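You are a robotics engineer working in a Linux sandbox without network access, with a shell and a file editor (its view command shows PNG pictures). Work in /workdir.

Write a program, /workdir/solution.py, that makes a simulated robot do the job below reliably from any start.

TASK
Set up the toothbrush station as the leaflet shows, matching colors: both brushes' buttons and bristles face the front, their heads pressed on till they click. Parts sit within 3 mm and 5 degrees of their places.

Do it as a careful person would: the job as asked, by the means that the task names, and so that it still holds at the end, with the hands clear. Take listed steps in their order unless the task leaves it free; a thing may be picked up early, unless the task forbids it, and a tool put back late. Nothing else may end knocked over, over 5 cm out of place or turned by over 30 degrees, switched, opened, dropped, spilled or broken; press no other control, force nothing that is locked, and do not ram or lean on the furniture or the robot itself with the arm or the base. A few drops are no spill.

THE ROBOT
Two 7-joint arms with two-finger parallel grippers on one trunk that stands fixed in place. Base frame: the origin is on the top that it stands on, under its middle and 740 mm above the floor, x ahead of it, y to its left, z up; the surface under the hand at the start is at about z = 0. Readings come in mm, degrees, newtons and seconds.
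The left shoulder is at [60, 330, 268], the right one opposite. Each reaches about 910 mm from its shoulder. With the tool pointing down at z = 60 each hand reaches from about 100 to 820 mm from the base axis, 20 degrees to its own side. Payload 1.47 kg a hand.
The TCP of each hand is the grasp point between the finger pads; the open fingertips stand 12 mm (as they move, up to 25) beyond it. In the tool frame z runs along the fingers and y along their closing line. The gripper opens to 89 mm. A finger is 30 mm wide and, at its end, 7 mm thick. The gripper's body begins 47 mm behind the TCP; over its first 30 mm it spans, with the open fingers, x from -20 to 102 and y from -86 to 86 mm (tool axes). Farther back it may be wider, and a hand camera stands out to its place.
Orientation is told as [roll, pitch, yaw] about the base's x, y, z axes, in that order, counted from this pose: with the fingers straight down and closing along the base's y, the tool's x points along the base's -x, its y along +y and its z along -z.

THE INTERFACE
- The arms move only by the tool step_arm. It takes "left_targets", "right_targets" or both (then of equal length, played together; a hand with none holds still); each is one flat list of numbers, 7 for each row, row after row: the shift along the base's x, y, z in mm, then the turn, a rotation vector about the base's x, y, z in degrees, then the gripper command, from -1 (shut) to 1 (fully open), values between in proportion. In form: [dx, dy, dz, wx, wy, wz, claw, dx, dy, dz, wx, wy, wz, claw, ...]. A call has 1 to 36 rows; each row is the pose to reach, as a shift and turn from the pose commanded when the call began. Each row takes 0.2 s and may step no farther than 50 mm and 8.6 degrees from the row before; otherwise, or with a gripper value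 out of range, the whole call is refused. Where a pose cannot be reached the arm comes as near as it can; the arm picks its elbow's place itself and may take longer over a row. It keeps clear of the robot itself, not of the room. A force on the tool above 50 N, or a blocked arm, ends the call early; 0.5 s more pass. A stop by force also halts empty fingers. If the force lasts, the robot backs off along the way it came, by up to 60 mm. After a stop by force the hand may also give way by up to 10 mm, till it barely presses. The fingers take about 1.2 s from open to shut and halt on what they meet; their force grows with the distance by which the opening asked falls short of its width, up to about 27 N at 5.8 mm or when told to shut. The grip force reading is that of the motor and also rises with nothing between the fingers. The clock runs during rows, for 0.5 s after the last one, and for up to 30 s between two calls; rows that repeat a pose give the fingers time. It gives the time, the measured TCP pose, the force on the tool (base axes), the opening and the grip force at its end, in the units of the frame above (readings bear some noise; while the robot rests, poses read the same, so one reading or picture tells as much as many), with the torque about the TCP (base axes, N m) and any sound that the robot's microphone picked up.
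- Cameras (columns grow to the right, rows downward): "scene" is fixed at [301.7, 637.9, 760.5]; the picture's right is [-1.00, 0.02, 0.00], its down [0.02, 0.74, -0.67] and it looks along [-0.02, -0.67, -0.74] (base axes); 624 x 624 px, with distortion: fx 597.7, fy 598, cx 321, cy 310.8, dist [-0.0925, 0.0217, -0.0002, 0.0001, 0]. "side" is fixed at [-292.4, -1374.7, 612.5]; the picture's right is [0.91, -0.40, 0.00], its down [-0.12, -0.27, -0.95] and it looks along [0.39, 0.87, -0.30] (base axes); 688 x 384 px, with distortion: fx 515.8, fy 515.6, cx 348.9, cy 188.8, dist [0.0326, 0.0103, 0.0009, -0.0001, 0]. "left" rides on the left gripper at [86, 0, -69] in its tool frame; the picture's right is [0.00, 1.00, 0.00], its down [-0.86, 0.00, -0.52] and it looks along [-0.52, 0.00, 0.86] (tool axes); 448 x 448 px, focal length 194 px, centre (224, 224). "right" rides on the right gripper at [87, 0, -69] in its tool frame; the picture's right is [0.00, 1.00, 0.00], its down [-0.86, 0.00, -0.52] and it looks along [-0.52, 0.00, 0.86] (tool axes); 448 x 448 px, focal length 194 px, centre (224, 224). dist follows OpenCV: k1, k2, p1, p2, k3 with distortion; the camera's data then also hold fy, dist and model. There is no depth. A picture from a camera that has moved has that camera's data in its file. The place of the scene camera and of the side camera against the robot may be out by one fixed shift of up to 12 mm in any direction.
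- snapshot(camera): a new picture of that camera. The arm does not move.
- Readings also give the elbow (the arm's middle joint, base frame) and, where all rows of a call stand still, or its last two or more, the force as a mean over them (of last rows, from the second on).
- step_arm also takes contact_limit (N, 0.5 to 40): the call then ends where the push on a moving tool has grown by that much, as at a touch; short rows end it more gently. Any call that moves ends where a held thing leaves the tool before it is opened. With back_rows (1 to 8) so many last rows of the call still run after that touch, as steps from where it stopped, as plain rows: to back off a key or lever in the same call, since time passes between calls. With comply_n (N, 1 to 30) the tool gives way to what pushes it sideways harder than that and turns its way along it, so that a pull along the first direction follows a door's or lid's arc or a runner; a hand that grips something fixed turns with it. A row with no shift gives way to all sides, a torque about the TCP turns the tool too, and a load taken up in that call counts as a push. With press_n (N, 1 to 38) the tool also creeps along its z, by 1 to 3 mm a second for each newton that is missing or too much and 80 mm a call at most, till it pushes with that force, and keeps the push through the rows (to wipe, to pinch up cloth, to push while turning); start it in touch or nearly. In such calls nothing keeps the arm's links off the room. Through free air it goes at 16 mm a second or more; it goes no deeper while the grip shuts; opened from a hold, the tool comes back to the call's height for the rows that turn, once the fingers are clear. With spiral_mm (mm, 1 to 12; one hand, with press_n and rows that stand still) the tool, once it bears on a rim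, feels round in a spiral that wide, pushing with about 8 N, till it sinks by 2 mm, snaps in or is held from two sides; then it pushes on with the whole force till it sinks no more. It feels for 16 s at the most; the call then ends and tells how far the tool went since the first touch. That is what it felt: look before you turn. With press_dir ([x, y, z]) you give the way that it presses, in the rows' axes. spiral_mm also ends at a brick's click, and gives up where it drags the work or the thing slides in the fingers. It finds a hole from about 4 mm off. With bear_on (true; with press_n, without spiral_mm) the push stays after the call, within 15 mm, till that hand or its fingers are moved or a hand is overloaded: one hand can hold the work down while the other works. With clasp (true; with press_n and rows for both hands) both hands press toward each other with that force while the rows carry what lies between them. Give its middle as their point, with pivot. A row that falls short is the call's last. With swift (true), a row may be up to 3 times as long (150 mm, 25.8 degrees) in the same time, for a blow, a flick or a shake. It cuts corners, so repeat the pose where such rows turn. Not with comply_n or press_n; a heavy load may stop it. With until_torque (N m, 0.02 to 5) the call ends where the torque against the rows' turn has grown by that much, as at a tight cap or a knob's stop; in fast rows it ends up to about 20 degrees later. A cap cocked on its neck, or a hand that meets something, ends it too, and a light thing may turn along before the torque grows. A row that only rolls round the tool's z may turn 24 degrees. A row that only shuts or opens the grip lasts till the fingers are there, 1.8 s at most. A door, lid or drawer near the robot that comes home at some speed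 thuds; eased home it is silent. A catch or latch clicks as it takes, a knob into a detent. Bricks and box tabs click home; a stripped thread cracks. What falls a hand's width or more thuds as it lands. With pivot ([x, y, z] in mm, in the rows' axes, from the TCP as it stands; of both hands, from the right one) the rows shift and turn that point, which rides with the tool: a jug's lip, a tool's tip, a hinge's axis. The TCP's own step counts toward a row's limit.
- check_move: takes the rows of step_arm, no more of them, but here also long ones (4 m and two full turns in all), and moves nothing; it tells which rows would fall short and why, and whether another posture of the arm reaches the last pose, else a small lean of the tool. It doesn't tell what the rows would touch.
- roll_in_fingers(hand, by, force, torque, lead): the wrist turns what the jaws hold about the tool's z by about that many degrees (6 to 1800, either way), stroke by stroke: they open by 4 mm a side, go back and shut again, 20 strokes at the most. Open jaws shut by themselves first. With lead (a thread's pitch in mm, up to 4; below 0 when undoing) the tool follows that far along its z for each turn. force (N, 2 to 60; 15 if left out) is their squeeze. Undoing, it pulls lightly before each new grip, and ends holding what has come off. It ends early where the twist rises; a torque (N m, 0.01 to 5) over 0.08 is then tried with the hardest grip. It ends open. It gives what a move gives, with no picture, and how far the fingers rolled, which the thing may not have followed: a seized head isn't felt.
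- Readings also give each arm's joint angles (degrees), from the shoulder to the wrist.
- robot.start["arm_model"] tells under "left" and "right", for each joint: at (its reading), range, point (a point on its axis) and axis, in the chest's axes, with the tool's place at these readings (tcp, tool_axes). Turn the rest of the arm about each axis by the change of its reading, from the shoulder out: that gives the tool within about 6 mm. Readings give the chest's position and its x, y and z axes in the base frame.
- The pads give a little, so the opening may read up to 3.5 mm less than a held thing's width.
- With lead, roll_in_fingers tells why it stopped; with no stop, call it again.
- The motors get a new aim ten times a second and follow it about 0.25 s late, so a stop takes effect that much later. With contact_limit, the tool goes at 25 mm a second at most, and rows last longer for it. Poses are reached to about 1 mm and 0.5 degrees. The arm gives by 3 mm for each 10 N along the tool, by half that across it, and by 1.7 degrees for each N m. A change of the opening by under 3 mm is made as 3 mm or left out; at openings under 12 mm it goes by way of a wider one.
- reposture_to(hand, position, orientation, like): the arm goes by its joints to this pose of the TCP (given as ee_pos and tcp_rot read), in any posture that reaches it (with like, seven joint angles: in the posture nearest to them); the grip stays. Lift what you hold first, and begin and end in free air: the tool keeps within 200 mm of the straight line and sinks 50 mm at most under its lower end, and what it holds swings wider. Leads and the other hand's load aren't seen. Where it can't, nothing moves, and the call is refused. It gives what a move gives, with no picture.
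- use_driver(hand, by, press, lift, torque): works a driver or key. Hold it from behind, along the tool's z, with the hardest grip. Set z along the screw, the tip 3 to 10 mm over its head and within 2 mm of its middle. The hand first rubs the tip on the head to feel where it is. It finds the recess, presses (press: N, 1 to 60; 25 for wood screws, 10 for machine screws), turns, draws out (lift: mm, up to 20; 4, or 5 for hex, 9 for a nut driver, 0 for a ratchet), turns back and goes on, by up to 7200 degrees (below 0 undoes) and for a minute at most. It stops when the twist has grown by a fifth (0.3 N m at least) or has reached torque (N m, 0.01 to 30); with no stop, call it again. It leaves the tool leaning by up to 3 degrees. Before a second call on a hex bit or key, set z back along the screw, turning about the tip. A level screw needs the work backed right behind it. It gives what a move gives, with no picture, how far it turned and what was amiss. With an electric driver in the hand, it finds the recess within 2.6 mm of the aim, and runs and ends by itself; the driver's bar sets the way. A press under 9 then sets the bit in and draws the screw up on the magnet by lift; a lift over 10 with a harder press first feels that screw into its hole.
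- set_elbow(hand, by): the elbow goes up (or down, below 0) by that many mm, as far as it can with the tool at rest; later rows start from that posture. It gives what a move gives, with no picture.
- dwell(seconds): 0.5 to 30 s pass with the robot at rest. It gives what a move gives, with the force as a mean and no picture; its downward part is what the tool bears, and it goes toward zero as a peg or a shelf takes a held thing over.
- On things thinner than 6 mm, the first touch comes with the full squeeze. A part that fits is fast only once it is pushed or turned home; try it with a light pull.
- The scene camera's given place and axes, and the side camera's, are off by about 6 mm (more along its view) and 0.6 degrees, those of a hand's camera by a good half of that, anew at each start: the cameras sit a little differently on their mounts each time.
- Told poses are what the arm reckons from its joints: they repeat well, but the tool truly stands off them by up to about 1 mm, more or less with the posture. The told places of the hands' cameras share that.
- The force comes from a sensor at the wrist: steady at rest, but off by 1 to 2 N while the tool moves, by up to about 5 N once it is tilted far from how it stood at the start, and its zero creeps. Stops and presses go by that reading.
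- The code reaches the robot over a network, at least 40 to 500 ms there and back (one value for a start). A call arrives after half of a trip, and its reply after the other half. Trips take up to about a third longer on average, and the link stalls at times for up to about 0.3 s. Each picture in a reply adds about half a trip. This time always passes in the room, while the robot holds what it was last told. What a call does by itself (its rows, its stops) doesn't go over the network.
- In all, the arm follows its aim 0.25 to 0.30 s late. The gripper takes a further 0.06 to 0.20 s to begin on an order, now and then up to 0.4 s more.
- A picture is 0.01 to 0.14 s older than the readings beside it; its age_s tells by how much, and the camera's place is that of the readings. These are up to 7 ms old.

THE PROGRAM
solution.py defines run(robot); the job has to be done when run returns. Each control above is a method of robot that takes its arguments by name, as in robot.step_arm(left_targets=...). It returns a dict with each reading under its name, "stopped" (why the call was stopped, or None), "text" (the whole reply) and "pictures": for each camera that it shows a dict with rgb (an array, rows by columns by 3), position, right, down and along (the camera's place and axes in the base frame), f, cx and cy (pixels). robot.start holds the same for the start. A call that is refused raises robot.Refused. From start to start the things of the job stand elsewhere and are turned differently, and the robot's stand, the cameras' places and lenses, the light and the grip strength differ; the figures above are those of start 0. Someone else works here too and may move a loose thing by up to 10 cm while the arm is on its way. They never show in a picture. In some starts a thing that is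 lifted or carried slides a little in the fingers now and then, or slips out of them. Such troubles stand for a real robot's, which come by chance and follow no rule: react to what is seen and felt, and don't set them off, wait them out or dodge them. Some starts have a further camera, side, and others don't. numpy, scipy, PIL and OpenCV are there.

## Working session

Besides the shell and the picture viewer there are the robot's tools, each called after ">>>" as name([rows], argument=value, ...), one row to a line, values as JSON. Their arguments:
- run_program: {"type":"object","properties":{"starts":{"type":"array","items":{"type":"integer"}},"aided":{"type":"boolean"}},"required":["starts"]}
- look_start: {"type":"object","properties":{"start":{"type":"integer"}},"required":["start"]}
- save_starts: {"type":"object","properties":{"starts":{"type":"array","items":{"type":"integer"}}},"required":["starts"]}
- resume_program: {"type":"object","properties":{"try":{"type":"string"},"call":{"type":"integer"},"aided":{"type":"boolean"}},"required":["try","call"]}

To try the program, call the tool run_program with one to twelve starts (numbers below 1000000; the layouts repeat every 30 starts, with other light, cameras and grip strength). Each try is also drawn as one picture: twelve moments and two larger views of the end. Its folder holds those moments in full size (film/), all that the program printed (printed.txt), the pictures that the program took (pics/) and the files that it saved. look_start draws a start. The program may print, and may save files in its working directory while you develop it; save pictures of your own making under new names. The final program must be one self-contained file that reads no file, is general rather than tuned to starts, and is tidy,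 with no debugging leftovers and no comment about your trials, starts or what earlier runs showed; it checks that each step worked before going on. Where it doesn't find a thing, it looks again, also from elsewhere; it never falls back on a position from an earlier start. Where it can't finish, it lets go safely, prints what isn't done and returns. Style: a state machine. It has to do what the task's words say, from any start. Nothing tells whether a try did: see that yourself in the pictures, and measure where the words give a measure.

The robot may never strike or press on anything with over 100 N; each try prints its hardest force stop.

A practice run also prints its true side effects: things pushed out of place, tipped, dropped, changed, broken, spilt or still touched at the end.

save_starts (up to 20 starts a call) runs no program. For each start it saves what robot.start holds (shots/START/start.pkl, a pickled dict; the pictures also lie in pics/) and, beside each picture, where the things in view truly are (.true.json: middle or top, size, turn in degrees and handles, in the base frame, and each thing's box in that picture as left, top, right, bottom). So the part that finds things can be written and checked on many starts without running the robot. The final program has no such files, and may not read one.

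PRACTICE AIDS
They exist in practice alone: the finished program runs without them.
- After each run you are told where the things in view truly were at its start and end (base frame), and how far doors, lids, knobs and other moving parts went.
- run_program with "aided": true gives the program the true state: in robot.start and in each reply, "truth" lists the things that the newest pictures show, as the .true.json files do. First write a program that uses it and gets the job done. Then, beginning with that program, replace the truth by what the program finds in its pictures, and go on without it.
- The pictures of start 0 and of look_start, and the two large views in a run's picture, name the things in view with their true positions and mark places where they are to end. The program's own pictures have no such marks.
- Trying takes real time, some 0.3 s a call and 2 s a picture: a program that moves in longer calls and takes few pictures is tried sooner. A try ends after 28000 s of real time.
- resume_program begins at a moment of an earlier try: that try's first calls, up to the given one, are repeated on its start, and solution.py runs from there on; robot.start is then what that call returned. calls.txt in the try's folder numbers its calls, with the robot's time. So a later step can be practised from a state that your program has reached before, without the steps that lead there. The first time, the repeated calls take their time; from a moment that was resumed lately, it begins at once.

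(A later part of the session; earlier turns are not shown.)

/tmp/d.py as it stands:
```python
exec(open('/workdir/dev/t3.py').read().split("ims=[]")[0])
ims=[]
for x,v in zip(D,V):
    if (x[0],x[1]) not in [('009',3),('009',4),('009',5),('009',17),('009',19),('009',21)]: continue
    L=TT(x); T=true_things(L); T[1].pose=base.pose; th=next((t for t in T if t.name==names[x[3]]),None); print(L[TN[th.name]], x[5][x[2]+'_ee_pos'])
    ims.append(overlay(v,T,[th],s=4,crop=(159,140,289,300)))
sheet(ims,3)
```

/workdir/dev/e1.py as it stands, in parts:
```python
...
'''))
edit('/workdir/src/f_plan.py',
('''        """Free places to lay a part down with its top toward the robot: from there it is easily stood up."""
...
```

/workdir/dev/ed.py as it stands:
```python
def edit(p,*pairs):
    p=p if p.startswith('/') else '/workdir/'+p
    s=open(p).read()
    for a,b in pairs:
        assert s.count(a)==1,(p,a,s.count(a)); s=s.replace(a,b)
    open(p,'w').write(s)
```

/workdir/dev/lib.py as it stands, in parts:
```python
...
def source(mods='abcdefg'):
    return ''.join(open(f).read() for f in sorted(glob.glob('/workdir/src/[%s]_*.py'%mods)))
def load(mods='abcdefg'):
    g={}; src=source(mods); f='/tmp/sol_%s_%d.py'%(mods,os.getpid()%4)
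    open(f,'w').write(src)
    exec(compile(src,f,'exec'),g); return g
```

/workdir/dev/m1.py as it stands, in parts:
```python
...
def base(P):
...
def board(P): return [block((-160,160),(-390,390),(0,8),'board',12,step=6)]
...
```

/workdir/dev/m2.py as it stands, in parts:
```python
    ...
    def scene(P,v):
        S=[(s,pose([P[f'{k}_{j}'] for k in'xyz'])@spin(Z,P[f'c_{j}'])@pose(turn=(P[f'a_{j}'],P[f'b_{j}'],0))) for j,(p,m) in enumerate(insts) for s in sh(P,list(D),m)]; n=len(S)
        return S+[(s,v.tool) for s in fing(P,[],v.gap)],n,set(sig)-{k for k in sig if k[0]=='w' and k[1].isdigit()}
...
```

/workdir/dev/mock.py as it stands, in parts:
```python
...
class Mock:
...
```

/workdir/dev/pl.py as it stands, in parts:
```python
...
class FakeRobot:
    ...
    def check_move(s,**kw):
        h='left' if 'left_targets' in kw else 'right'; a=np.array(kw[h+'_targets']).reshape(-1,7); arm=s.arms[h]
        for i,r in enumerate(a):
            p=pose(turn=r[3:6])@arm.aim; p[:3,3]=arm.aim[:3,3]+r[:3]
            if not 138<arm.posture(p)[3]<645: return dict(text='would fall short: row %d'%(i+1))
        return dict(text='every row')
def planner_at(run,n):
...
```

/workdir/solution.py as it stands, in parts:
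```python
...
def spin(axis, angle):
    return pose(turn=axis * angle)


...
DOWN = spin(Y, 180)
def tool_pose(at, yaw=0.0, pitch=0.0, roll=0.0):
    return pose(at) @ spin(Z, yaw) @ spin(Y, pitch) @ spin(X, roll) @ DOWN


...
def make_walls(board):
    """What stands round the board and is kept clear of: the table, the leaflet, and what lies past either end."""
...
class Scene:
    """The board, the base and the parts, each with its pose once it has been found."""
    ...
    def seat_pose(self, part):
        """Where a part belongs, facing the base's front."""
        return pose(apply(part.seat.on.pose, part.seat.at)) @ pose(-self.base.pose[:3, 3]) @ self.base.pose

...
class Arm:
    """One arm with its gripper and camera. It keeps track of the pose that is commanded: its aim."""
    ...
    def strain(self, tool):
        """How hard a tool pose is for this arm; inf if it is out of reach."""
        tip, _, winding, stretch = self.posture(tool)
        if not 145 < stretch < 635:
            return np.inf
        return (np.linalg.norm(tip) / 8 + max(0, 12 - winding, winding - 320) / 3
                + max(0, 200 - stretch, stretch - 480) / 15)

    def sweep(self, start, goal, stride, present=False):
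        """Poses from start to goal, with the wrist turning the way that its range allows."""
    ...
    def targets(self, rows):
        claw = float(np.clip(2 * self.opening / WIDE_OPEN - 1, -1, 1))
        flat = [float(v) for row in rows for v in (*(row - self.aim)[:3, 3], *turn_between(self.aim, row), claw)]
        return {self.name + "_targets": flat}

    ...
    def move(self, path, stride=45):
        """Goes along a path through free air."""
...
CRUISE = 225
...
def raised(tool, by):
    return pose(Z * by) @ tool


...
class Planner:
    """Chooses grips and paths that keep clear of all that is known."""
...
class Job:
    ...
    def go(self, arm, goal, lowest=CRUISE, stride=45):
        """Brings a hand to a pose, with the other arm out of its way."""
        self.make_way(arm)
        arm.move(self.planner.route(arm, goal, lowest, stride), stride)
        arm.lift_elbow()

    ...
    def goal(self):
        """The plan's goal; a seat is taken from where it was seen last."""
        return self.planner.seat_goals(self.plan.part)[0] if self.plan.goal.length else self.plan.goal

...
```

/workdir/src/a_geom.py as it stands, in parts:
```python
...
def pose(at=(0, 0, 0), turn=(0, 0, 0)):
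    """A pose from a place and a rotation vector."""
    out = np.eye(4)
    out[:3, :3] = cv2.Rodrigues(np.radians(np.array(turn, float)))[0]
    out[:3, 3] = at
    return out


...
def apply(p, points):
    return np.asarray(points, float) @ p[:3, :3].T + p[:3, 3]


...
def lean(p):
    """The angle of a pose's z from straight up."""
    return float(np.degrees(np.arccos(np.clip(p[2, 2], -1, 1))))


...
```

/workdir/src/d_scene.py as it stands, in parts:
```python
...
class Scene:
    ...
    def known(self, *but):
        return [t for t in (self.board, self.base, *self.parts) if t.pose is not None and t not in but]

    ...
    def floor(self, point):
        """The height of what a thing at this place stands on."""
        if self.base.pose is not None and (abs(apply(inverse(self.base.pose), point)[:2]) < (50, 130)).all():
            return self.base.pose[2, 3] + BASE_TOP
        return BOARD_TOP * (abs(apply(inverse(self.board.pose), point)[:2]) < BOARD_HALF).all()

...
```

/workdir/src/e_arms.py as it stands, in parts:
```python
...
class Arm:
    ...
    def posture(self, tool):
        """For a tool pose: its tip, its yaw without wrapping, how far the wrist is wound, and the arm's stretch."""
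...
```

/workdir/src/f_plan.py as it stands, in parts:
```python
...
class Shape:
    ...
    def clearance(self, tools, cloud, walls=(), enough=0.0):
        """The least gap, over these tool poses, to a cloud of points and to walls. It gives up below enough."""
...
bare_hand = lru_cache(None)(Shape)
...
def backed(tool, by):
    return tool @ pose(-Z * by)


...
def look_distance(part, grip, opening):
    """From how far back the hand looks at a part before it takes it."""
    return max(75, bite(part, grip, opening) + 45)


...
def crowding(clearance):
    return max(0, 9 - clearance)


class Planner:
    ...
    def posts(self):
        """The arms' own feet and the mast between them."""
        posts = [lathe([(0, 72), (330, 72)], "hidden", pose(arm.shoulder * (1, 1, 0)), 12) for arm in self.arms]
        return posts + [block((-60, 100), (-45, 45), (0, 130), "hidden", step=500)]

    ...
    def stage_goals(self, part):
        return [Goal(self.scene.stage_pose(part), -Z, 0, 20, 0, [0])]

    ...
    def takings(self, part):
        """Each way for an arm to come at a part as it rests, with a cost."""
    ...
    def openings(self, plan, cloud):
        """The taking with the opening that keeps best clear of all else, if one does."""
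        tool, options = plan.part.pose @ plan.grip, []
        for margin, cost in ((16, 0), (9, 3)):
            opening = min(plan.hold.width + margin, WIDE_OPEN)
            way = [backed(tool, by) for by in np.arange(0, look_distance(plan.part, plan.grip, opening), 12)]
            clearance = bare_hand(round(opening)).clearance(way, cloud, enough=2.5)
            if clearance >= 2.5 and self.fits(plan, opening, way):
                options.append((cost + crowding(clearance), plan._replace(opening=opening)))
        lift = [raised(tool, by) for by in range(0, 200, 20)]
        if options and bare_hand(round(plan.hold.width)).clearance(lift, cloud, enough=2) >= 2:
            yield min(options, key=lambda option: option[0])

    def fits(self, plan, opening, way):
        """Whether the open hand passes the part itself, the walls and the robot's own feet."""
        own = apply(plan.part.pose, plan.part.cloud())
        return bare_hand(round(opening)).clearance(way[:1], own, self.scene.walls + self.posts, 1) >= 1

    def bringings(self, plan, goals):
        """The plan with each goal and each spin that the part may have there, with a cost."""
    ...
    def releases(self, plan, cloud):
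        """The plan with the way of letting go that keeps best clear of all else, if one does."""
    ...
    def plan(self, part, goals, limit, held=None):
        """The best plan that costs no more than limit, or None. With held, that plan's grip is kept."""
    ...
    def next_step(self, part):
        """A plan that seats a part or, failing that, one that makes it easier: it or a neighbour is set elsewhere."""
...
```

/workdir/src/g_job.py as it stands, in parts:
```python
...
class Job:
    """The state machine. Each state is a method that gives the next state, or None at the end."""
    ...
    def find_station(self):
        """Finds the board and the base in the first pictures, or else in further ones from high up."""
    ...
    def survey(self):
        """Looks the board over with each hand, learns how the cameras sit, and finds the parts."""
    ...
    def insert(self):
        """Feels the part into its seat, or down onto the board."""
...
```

```bash
cat /tmp/mk_a.txt /tmp/mk_b.txt | grep -v 'is set up' | cut -c1-220
```

```text
START 0  0 ok [] sim 350 pics 55 calls 116 cpu 23 ['set down drawer']
START 2  0 ok [] sim 350 pics 56 calls 117 cpu 23 ['set down drawer', 'set down cover']
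START 4  0 ok [] sim 320 pics 52 calls 107 cpu 21 ['set down drawer']
START 6  0 ok [] sim 353 pics 56 calls 117 cpu 24 ['set down drawer', 'set down cover']
START 8  0 ok [] sim 370 pics 60 calls 119 cpu 29 ['set down drawer']
START 10  0 ok [] sim 390 pics 63 calls 126 cpu 30 ['set down drawer']
Not in place: drawer, sand timer, yellow head, green head, cover, cup, pink handle, blue handle, blue head, pink head
START 12  0 BAD [('drawer', array([179.8, 153.4,   9. ,  14. ])), ('sand timer', array([-26. ,  58.8,   0. ,   0. ])), ('yellow head', array([-34. , 153.7,   0. ,   0. ])), ('green head', array([-34. , 126.5,   0. ,   0.
START 14  0 ok [] sim 371 pics 63 calls 123 cpu 31 ['set down drawer']
START 16  0 ok [] sim 383 pics 64 calls 127 cpu 32 ['set down drawer', 'touch rim sand timer 1.1']
START 18  0 ok [] sim 362 pics 56 calls 119 cpu 29 ['set down drawer', 'laid down cup']
START 20  0 ok [] sim 349 pics 56 calls 116 cpu 24 ['set down drawer', 'set down cover']
START 22  0 ok [] sim 368 pics 60 calls 118 cpu 28 ['set down drawer']
START 24  0 ok [] sim 343 pics 56 calls 115 cpu 26 ['set down drawer', 'set down blue handle']
START 26  0 ok [] sim 326 pics 52 calls 108 cpu 20 ['set down drawer']
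START 1  0 ok [] sim 325 pics 52 calls 108 cpu 22 ['set down drawer']
START 3  0 ok [] sim 328 pics 52 calls 108 cpu 23 ['set down drawer']
START 5  0 ok [] sim 368 pics 60 calls 118 cpu 27 ['set down drawer']
START 7  0 ok [] sim 357 pics 56 calls 116 cpu 25 ['set down drawer', 'set down blue handle']
START 9  0 ok [] sim 339 pics 55 calls 115 cpu 23 ['set down drawer']
START 11  0 ok [] sim 325 pics 52 calls 108 cpu 22 ['set down drawer']
START 13  0 ok [] sim 328 pics 52 calls 108 cpu 23 ['set down drawer']
START 15  0 ok [] sim 321 pics 52 calls 106 cpu 26 ['set down drawer']
START 17  0 ok [] sim 334 pics 52 calls 109 cpu 25 ['set down drawer']
START 19  0 ok [] sim 379 pics 60 calls 130 cpu 27 ['set down drawer']
Not in place: drawer, sand timer, yellow head, green head, cover, cup, pink handle, blue handle, blue head, pink head
START 21  0 BAD [('drawer', array([174.5, 166.5,   9. ,  29. ])), ('sand timer', array([-26.,  75.,   0.,   0.])), ('yellow head', array([-34. , 153.7,   0. ,   0. ])), ('green head', array([-34. , 126.5,   0. ,   0. ]))
START 23  0 ok [] sim 349 pics 56 calls 116 cpu 27 ['set down drawer', 'set down blue handle']
START 25  0 ok [] sim 347 pics 55 calls 116 cpu 22 ['set down drawer']
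START 27  0 ok [] sim 334 pics 52 calls 109 cpu 24 ['set down drawer']
Not in place: drawer, sand timer, yellow head, green head, cover, cup, pink handle, blue handle, blue head, pink head
START 29  0 BAD [('drawer', array([163.3, 207.9,   5. , 138. ])), ('sand timer', array([-26. ,  57.5,   0. ,   0. ])), ('yellow head', array([-34. , 153.7,   0. ,   0. ])), ('green head', array([-34. , 126.5,   0. ,   0.
```

```bash
cd /workdir/dev; export OMP_NUM_THREADS=1; (python mock.py 12 > /tmp/mk_a1.txt 2>&1 &  python mock.py 10 > /tmp/mk_b1.txt 2>&1; wait); head -40 /tmp/mk_a1.txt | cut -c1-200; head -24 /tmp/mk_b1.txt | cut -c1-200
```

```text
    0 find_station  0.5s 
   38 survey     9.4s base:0.3 drawer:0.7 sand timer:0.5 yellow head:0.4 green head:0.4 cover:0.5 cup:0.7 pink handle:0.6 blue handle:0.6 blue head:0.5 pink head:0.5
   38 choose     1.2s 
   53 find       1.2s base:0.5 drawer:0.8 sand timer:0.5 yellow head:0.4 green head:0.4 cover:0.5 cup:0.7 pink handle:0.6 blue handle:0.6 blue head:0.5 pink head:0.5
   53 choose     1.1s 
   68 find       1.1s base:0.3 drawer:0.5 sand timer:0.5 yellow head:0.4 green head:0.4 cover:0.5 cup:0.7 pink handle:0.6 blue handle:0.6 blue head:0.5 pink head:0.5
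   68 choose     2.1s 
   83 find       1.1s base:0.4 drawer:0.5 sand timer:0.5 yellow head:0.4 green head:0.4 cover:0.5 cup:0.7 pink handle:0.6 blue handle:0.6 blue head:0.5 pink head:0.5
   83 choose     0.0s 
Not in place: drawer, sand timer, yellow head, green head, cover, cup, pink handle, blue handle, blue head, pink head
   88 finish     0.0s 
START 12  0 BAD [('drawer', array([179.8, 153.4,   9. ,  14. ])), ('sand timer', array([-26. ,  58.8,   0. ,   0. ])), ('yellow head', array([-34. , 153.7,   0. ,   0. ])), ('green head', array([-34. 
    0 find_station  0.5s 
   39 survey    11.0s base:0.4 drawer:-- sand timer:0.2 yellow head:0.3 green head:0.4 cover:0.4 cup:0.1 pink handle:0.2 blue handle:0.2 blue head:0.2 pink head:0.3
   39 choose     0.0s 
   80 find       3.1s base:0.4 drawer:0.7 sand timer:0.2 yellow head:0.3 green head:0.4 cover:0.4 cup:0.1 pink handle:0.2 blue handle:0.2 blue head:0.2 pink head:0.3
   85 choose     0.3s drawer right hold z10 pick [  -0.1   -7.  -210.   289.7  409. ] place [  0.    0.1   0.   70.2 296.5] open 32 rel 30 ASIDE
   95 approach   0.2s 
   99 grasp      0.0s 
  108 carry      0.1s 
  108 align      0.3s 
  110 insert     0.0s 
      MOCK set down drawer
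  113 release    0.0s 
  114 verify     0.2s 
  119 choose     0.1s drawer left hold z10 pick [  0.    0.2 179.8 247.6 259.4] place [  0.    0.1 180.  235.2 302.4] open 32 rel 30 SEAT
  128 approach   0.2s 
  131 grasp      0.0s 
  142 insert     0.0s 
  146 release    0.0s 
  146 verify     0.2s 
  146 choose     0.4s sand timer left hold z68 pick [  0.1  -0.   60.   88.7 220. ] place [  0.    0.1   0.   44.1 380.2] open 37.6 rel 35.6 SEAT
  155 approach   0.2s 
  159 grasp      0.0s 
  163 carry      0.0s 
  163 align      0.2s 
```

```bash
cd /workdir/dev; export OMP_NUM_THREADS=1; diff /tmp/src_019/f_plan.py ../src/f_plan.py; diff /tmp/src_019/b_things.py ../src/b_things.py; cat > /tmp/dbg.py <<'E'
import sys; sys.path.insert(0,'/workdir/dev')
from mock import *
m=Mock(int(sys.argv[1])); job=Job(m); job.find_station(); job.survey()
sc=job.scene; P=job.planner; d=sc.parts[0]
print(d.pose, lean(d.pose), m.W.parts[0].pose)
cloud=P.cloud(sc.known(d))
T=sorted(P.takings(d),key=lambda x:x[0])
for c,p in T[:14]:
    o=list(P.openings(p,cloud)); t=d.pose@p.grip
    print(round(c,1),p.arm.name,p.hold.at,p.hold.yaws,np.r_[p.arm.posture(t)[0][:2],p.arm.posture(t)[1:]],[(round(a,1),b.opening) for a,b in o], [ (round(c2,1),len(list(P.releases(q,cloud)))) for a,b in o for c2,q in P.bringings(b,P.stage_goals(d))])
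E
python /tmp/dbg.py 12
```

```text
121c121,122
<         for height in np.arange(max(lowest, min(arm.aim[2, 3], goal[2, 3])), 460, 15):
---
>         lowest = max(lowest, min(arm.aim[2, 3], goal[2, 3]), self.scene.unknown_height() + 45)
>         for height in np.arange(lowest, 460, 15):
157c158
<         """Free places to lay a part down with its top toward the robot: from there it is easily stood up."""
---
>         """Free places and ways to lay a part down from which it can then be stood up."""
160c161,173
<         return [goal for way in (180, 150, 210) for goal in self.free_goals(part, near, spin(Z, way) @ spin(Y, 90) @ spin(Z, roll))]
---
>         turns = [spin(Z, way) @ spin(Y, 90) @ spin(Z, roll) for way in (180, 135, 225, 90, 270)]
>         return [goal for turn in turns for goal in self.free_goals(part, near, turn)
>                 if (distance(goal.pose, place) > 40 or angle_between(goal.pose, place) > 30)
>                 and self.can_stand_up(part, goal.pose)]
> 
>     def can_stand_up(self, part, place):
>         """Whether an arm has room to take a part at this pose from its top end."""
>         kept, part.pose = part.pose, place
>         cloud = self.cloud(self.scene.known(part))
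>         from_top = [(cost, plan) for cost, plan in self.takings(part) if plan.grip[2, 2] < -0.6 and cost < 70]
>         found = any(list(self.openings(plan, cloud)) for _, plan in sorted(from_top, key=lambda way: way[0])[:6])
>         part.pose = kept
>         return found
58,60c58,60
<     def probes(self, of_mark=False):
<         """Surface points that show, with their normals and tints."""
<         found, solids = [], [self.mark] if of_mark else [solid for solid in self.solids if solid not in self.lit]
---
>     def probes(self, only=None):
>         """Surface points that show, with their normals and tints: all over the thing, or only on one solid."""
>         found, solids = [], [only] if only else [solid for solid in self.solids if solid not in self.lit]
102c102,103
<     holds = [Hold((-22.5, 0, 10), 16, 7, (0, 180), 0, True), Hold((-20, 0, 9), 16, 3, (0, 180), 2, True)]
---
>     holds = [Hold(at, 16, depth, (yaw,), cost + yaw / 60, True)
>              for at, depth, cost in (((-22.5, 0, 10), 7, 0), ((-20, 0, 9), 3, 2)) for yaw in (0, 180)]
123,125c124,126
<     solids = [lathe([(91.5, 29), (93.5, 28.8), (95.5, 26.5)], "lid"), lathe([(0, 28.8), (91.5, 28.8)], "glass"),
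<               lathe([(95.5, 8.7), (106, 8.7), (108.5, 7.4), (110, 4.5)], "white", sides=16)]
<     holds = [Hold((0, 0, 104), 17.5, 6, None, 0), Hold((0, 0, 72), 58, 12, None, 6)]
---
>     solids = [lathe([(90, 28.4), (93.5, 28.2), (95.5, 26.5)], "lid"), lathe([(0, 28.9), (90, 28.9)], "glass"),
>               lathe([(96, 8.4), (99, 9.3), (106.8, 9.3), (109, 8), (110, 4.5)], "white", sides=16)]
>     holds = [Hold((0, 0, 104), 18, 6, None, 0), Hold((0, 0, 72), 58, 12, None, 6)]
[[  1.   -0.2  -0.2 167.9]
 [  0.2   1.   -0.  223. ]
 [  0.2  -0.    1.    3.7]
 [  0.    0.    0.    1. ]] 9.040670714998067 [[  1.   -0.2  -0.2 168.3]
 [  0.2   1.    0.  223.1]
 [  0.2  -0.    1.    4.2]
 [  0.    0.    0.    1. ]]
8.0 right (-22.5, 0, 10) (0,) [  0.1  -9.   14.1  71.4 472.8] [] []
9.1 right (-22.5, 0, 10) (0,) [ -2.3   0.7  13.9  67.1 489.3] [] []
10.0 right (-20, 0, 9) (0,) [  0.1  -9.   14.1  71.2 473.5] [] []
10.1 right (-22.5, 0, 10) (0,) [  2.6 -18.7  14.3  75.7 459.9] [] []
11.2 right (-20, 0, 9) (0,) [ -2.3   0.7  13.9  66.9 490.5] [] []
11.3 right (-22.5, 0, 10) (180,) [   0.1   -9.  -165.9  251.4  472.8] [] []
11.9 right (-22.5, 0, 10) (180,) [  -2.3    0.7 -166.1  247.1  489.3] [] []
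12.1 right (-20, 0, 9) (0,) [  2.6 -18.7  14.3  75.6 460.4] [] []
12.1 right (-22.5, 0, 10) (0,) [  5.1 -28.4  14.5  80.  451.2] [] []
12.8 right (-22.5, 0, 10) (0,) [ -4.7  10.4  13.8  63.2 509.1] [] []
13.3 right (-20, 0, 9) (180,) [   0.1   -9.  -165.9  251.2  473.5] [] []
13.5 left (-22.5, 0, 10) (0,) [-10.5  34.7  13.3  29.2 178.5] [] []
13.7 right (-22.5, 0, 10) (180,) [   2.6  -18.7 -165.7  255.7  459.9] [] []
14.0 left (-22.5, 0, 10) (180,) [-10.5  34.7 193.3 209.2 178.5] [] []
```

```bash
cd /workdir/dev; export OMP_NUM_THREADS=1; cat >> /tmp/dbg.py <<'E'
print('board',sc.board.pose[:3,3],m.W.board.pose[:3,3],'floor',sc.floor(d.centre),d.centre)
for c,p in T[:3]:
    tool=d.pose@p.grip
    for opening in (32,25):
        way=[backed(tool,by) for by in np.arange(0,look_distance(d,p.grip,opening),12)]
        h=bare_hand(opening); own=apply(d.pose,d.cloud())
        print(opening,tool[:3,3],h.clearance(way,cloud,enough=-99),h.clearance(way[:1],own,enough=-99),[round(h.clearance(way[:1],own[:0],[w],-99),1) for w in sc.walls+P.posts])
E
python /tmp/dbg.py 12 | tail -7
```

```text
board [357.9  70.1   7.4] [358.  70.   8.] floor 0.0 [189.6 228.9  16.5]
32 [141.9 217.5  30.3] 25.0 3.1389617795844345 [np.float64(3.5), 25.0, 25.0, 25.0, 25.0, 25.0, np.float64(-16.5), 25.0]
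25 [141.9 217.5  30.3] 25.0 3.1389617795844345 [np.float64(3.3), 25.0, 25.0, 25.0, 25.0, 25.0, np.float64(-16.5), 25.0]
32 [145.  218.2  28.6] 25.0 1.7700835561269628 [np.float64(3.5), 25.0, 25.0, 25.0, 25.0, 25.0, np.float64(0.4), 25.0]
25 [145.  218.2  28.6] 25.0 1.7700835561269912 [np.float64(3.3), 25.0, 25.0, 25.0, 25.0, 25.0, np.float64(0.4), 25.0]
32 [143.9 218.1  31.3] 25.0 1.0 [np.float64(4.5), 25.0, 25.0, 25.0, 25.0, 25.0, np.float64(-16.5), 25.0]
25 [143.9 218.1  31.3] 25.0 1.0 [np.float64(4.3), 25.0, 25.0, 25.0, 25.0, 25.0, np.float64(-16.5), 25.0]
```

```bash
cd /workdir; ls shots | tr '\n' ' '; cat dev/lay.py | head -30; grep -h ' check ' runs/019_*/printed.txt | sed -e 's/^ *#[0-9]* //' | cut -c1-260 | sed -e 's/[0-9]\+/N/g' | sort | uniq -c | sort -rn | head; cat dev/lib.py
```

```text
0 1 10 11 12 13 14 15 16 17 18 19 2 20 21 22 23 24 25 26 27 28 29 3 4 5 6 7 8 9 import json,glob,pickle
def layout(s):
    out={}
    for f in sorted(glob.glob(f'/workdir/shots/{s}/pics/*.true.json')):
        for t in json.load(open(f))['things']: out[t['name']]=t
    return out
if __name__=='__main__':
  for s in range(30):
    L=layout(s); g=lambda k:next((t for n,t in L.items() if k in n),None)
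    b=g('station base')['centre']
    f=lambda t:'      ---      ' if t is None else f"({t['centre'][0]-b[0]:5.0f},{t['centre'][1]-b[1]:5.0f},t{t['tilt']:2.0f})"
    d=g('drawer')
    print(s,'base',b[:2],'cover',f(g('cover')),'timer',f(g('timer')),'cup',f(g('cup')),'drawer',f(d),None if d is None else round((d['yaw']+90+180)%360-180))
  print(layout(0))
import sys,pickle,glob,json,os
def source(mods='abcdefg'):
    return ''.join(open(f).read() for f in sorted(glob.glob('/workdir/src/[%s]_*.py'%mods)))
def load(mods='abcdefg'):
    g={}; src=source(mods); f='/tmp/sol_%s_%d.py'%(mods,os.getpid()%4)
    open(f,'w').write(src)
    exec(compile(src,f,'exec'),g); return g
```

View /workdir/start0/pics/000_scene.png

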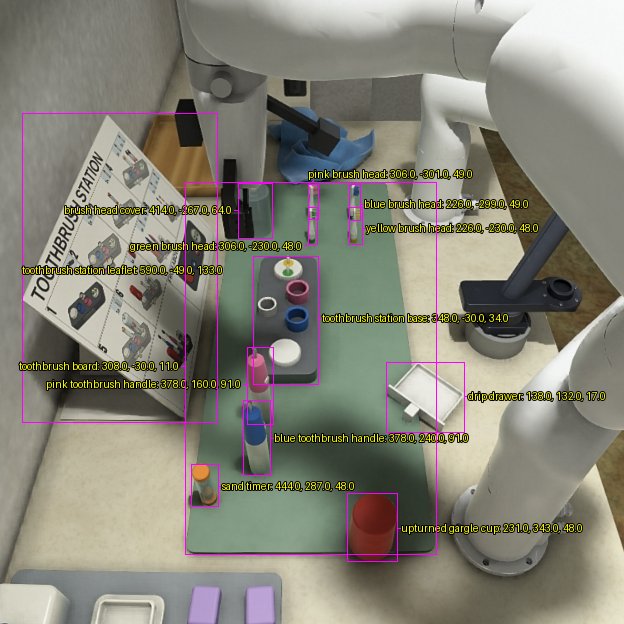

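```bash
cd /workdir/dev; cat > /tmp/exp2_tail.py <<'E'

import pickle
def run(robot):
    readings=dict(robot.start); arms=[Arm(robot,readings,'right',-1),Arm(robot,readings,'left',1)]
    sc=Scene(); P=Planner(sc,arms,None); rng=np.random.default_rng(1); out=[]
    def rest(a): return tool_pose((330, 470 * a.side, 380), 50 * a.side)
    for arm,other in (arms,arms[::-1]):
        other.move(other.sweep(other.aim,rest(other),45,True))
        arm.move(arm.sweep(arm.aim,tool_pose((300,100,300),40*arm.side),45,True))
        n=0
        while n<220:
            at=(rng.uniform(90,260),rng.uniform(60,420),rng.uniform(25,80))
            t=pose(at,np.r_[rng.normal(0,18,2),0])@spin(Z,rng.uniform(0,360))@DOWN
            if not np.isfinite(arm.strain(t)): continue
            c=bare_hand(32).clearance([t],np.zeros((0,3)),P.posts,-999)
            if not -45<c<20: continue
            n+=1
            look=backed(t,75); above=raised(look,max(0,CRUISE-look[2,3]))
            rows=arm.sweep(arm.aim,above,50,present=True)[5::5]+[above,look,t]
            try: txt=robot.check_move(**arm.targets(rows))['text']
            except robot.Refused as e: txt='REF '+str(e)
            out.append((arm.name,t,c,len(rows),txt,arm.posture(t)))
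    pickle.dump(out,open('cm.pkl','wb'))
E
python - <<'E'
from lib import *
open('/workdir/solution.py','w').write(source('abcdef')+open('/tmp/exp2_tail.py').read())
E
```

```text
(no output)
```

>>> run_program(starts=[0])

```text
start 0: the program ran to its end; ended at 174 s after 444 calls; force stops 0; side effects: none; picture: runs/020_start0/film.png
truly, at the start (base frame, mm): blue toothbrush handle middle [378.0, 240.0, 91.0], turned -70.0 degrees; pink toothbrush handle middle [378.0, 160.0, 91.0], turned -115.0 degrees; green brush head middle [306.0, -230.0, 48.0], turned -90.0 degrees; yellow brush head middle [226.0, -230.0, 48.0], turned -90.0 degrees; brush head cover middle [414.0, -267.0, 64.0], turned 28.0 degrees; upturned gargle cup middle [231.0, 343.0, 48.0], turned 135.0 degrees; sand timer middle [444.0, 287.0, 48.0], turned 100.0 degrees; drip drawer middle [138.0, 132.0, 17.0], turned 140.0 degrees; blue brush head middle [226.0, -299.0, 49.0], turned -110.0 degrees; pink brush head middle [306.0, -301.0, 49.0], turned -65.0 degrees; toothbrush station base middle [348.0, -30.0, 34.0], turned -90.0 degrees; toothbrush station leaflet middle [590.0, -49.0, 133.0], turned -90.0 degrees; toothbrush board middle [308.0, -30.0, 11.0], turned -90.0 degrees
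truly, at the end (base frame, mm): blue toothbrush handle middle [378.0, 240.0, 91.0], turned -70.0 degrees; pink toothbrush handle middle [378.0, 160.0, 91.0], turned -115.0 degrees; green brush head middle [306.0, -230.0, 48.0], turned -90.0 degrees; yellow brush head middle [226.0, -230.0, 48.0], turned -90.0 degrees; brush head cover middle [414.0, -267.0, 64.0], turned 28.0 degrees; upturned gargle cup middle [231.0, 343.0, 48.0], turned 135.0 degrees; sand timer middle [444.0, 287.0, 48.0], turned 100.0 degrees; drip drawer middle [138.0, 132.0, 17.0], turned 140.0 degrees; blue brush head middle [226.0, -299.0, 49.0], turned -110.0 degrees; pink brush head middle [306.0, -301.0, 49.0], turned -65.0 degrees; toothbrush station base middle [348.0, -30.0, 34.0], turned -90.0 degrees; toothbrush board middle [308.0, -30.0, 11.0], turned -90.0 degrees; blue guest towel middle [299.0, -552.0, 22.0], its own corners [[375.0, -650.0, 3.0], [279.0, -586.0, 3.0], [167.0, -589.0, 34.0], [352.0, -405.0, 13.0]], 30% lying open; toothbrush station leaflet middle [590.0, -49.0, 133.0], turned -90.0 degrees; lavender guest soap middle [367.0, 430.0, 19.0], turned -86.0 degrees
```

```bash
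cd /workdir/dev; python - <<'E'
from dv import *
import re,collections
out=pickle.load(open('/workdir/runs/020_start0/cm.pkl','rb'))
print(collections.Counter(re.sub(r'[-0-9.]+','N',o[4])[:230] for o in out).most_common(12))
for h in('right','left'):
    for lo in range(-45,20,5):
        s=[o for o in out if o[0]==h and lo<=o[2]<lo+5]
        print(h,lo,len(s),'ok',sum('every row' in o[4] for o in s),'self',sum('itself' in o[4] or 'own' in o[4] for o in s))
E
```

```text
[('every row is in reach', 242), ('right hand would fall short: row N, N, N, N (row N: the arm would meet the other arm; short by N mm and N degrees; no clear posture reaches the last pose from here; it does with the tool turned by [N, N, N] degrees about the base ', 21), ('right hand would fall short: row N, N, N (row N: the arm would meet the other arm; short by N mm and N degrees; no clear posture reaches the last pose from here; it does with the tool turned by [N, N, N] degrees about the base axe', 19), ('right hand would fall short: row N, N, N (row N: the arm would meet the other arm; short by N mm and N degrees; no clear posture reaches the last pose from here)', 13), ("left hand would fall short: row N (row N: the arm would meet the robot's body; short by N mm and N degrees; no clear posture reaches the last pose from here)", 12), ('right hand would fall short: row N, N (row N: the arm would meet the other arm; short by N mm and N degrees; no clear posture reaches the last pose from here; it does with the tool turned by [N, N, N] degrees about the base axes)', 10), ("left hand would fall short: row N (row N: the arm would meet the robot's body; short by N mm and N degrees; no clear posture reaches the last pose from here; it does with the tool turned by [N, N, N] degrees about the base axes)",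 10), ("right hand would fall short: row N (row N: the arm would meet the robot's body; short by N mm and N degrees; no clear posture reaches the last pose from here; it does with the tool turned by [N, N, N] degrees about the base axes)", 9), ('right hand would fall short: row N, N (row N: the arm would meet the other arm; short by N mm and N degrees; another posture of the arm reaches the last pose)', 9), ('right hand would fall short: row N, N, N (row N: the arm would meet the other arm; short by N mm and N degrees; another posture of the arm reaches the last pose)', 9), ('right hand would fall short: row N, N, N, N (row N: the arm would meet the other arm; short by N mm and N degrees; no clear posture reaches the last pose from here)', 7), ("right hand would fall short: row N (row N: the arm would meet the robot's body; short by N mm and N degrees; no clear posture reaches the last pose from here)", 5)]
right -45 6 ok 0 self 0
right -40 5 ok 0 self 0
right -35 17 ok 0 self 0
right -30 18 ok 2 self 0
right -25 13 ok 2 self 0
right -20 17 ok 4 self 0
right -15 21 ok 6 self 0
right -10 17 ok 12 self 0
right -5 23 ok 7 self 0
right 0 20 ok 10 self 0
right 5 15 ok 7 self 0
right 10 24 ok 16 self 0
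right 15 24 ok 14 self 0
left -45 3 ok 1 self 0
left -40 6 ok 3 self 0
left -35 5 ok 0 self 0
left -30 5 ok 2 self 0
left -25 10 ok 5 self 0
left -20 15 ok 8 self 0
left -15 26 ok 18 self 0
left -10 17 ok 13 self 0
left -5 21 ok 16 self 0
left 0 24 ok 21 self 0
left 5 28 ok 22 self 0
left 10 27 ok 21 self 0
left 15 33 ok 32 self 0
```

```bash
cd /workdir/dev; python - <<'E'
from ed import edit
edit('/workdir/src/f_plan.py',
('''        tool, options = plan.part.pose @ plan.grip, []
        for margin, cost in ((16, 0), (9, 3)):
''','''        tool, options = plan.part.pose @ plan.grip, []
        squeeze = 5 - bare_hand(round(plan.hold.width)).clearance([tool], cloud[:0], self.posts)
        for margin, cost in ((16, 0), (9, 3)) if squeeze < 32 else ():
'''),
('''options.append((cost + crowding(clearance), plan._replace(opening=opening)))''',
'''options.append((cost + crowding(clearance) + max(0, squeeze) / 2, plan._replace(opening=opening)))'''),
('''"""Whether the open hand passes the part itself, the walls and the robot's own feet."""''','''"""Whether the open hand passes the part itself and the walls."""'''),
('''self.scene.walls + self.posts, 1) >= 1''','''self.scene.walls, 1) >= 1'''),
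('''"""The arms' own feet and the mast between them."""''','''"""The arms' own feet and the mast between them, drawn large: near them the robot may not reach a pose."""'''))
E
cat > /tmp/exp3_tail.py <<'E'

import time
np.set_printoptions(precision=1, suppress=True, linewidth=220)
TN={'board':'toothbrush board','base':'toothbrush station base','drawer':'drip drawer','sand timer':'sand timer','cover':'brush head cover','cup':'upturned gargle cup','blue handle':'blue toothbrush handle','pink handle':'pink toothbrush handle',**{c+' head':c+' brush head' for c in('green','yellow','blue','pink')}}
def run(robot):
    job=Job(robot); W=job.scene; L={t['name']:t for t in robot.start['truth']}; n=[0,0]
    cm=robot.check_move
    class R:
        Refused=robot.Refused
        def __getattr__(s,k): return getattr(robot,k)
        def check_move(s,**kw):
            r=cm(**kw); n[0]+=1
            if 'every row' not in r['text']: n[1]+=1; n.append(re.sub(r'.*\(row \d+: ([^;]*);.*',r'\1',r['text'])[-22:])
            return r
    for a in job.arms: a.robot=R()
    for th in [W.board,W.base]+W.parts:
        t=L.get(TN[th.name])
        if t is None: print('NOT SEEN',th.name); continue
        Rr=spin(Z,t['yaw']+90); tilt=t.get('tilt',0)
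        if tilt>3: print('tilt',th.name,t); Rr=(spin(Y,-tilt) if tilt<45 else spin(Z,180)@spin(Y,90))@Rr
        th.pose=pose(np.array(t['centre'])-apply(Rr,th.middle))@Rr
        if th is W.board: th.pose[2,3]=8
        elif tilt<=3: th.pose[2,3]=8.6
        else: th.pose[2,3]+=.3-apply(th.pose,th.corners)[:,2].min()
    W.walls=make_walls(W.board); W.pegs=[p.pose[:3,3].copy() for p in W.known() if p.name.endswith('head')]
    W.parts=[p for p in W.parts if p.pose is not None]
    print('base',W.base.centre,'shoulders',[a.shoulder for a in job.arms])
    for part in W.parts:
        for k in range(6):
            t0=time.process_time(); n[:]=[0,0]; p=job.planner.next_step(part)
            if p is None: print('FAIL',part.name,part.centre,n); part.pose=W.seat_pose(part); part.placed=True; break
            t=p.part.pose@p.grip; e=p.end; arm=p.arm
            print(f'{p.part.name:12s}{arm.name:6s} z{p.hold.at[2]} at {t[:2,3]} pick {np.r_[arm.posture(t)[0][:2],arm.posture(t)[1:]]} place {np.r_[arm.posture(e)[0][:2],arm.posture(e)[1:]]} {p.opening:.0f} {p.release:.0f} {"SEAT" if p.goal.length else "ASIDE"} {time.process_time()-t0:.1f}s',n[:2],dict(Counter(n[2:])))
            p.part.pose=p.goal.pose@spin(Z,p.spin)
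            try: job.go(arm,raised(e,max(0,330-e[2,3])),330)
            except Halted: print('HALTED')
            if p.goal.length: part.placed=True; part.pose=W.seat_pose(part); break
        else: print('FAIL loops',part.name)
E
python - <<'E'
from lib import *
open('/workdir/solution.py','w').write(source()+open('/tmp/exp3_tail.py').read())
E
```

```text
(no output)
```

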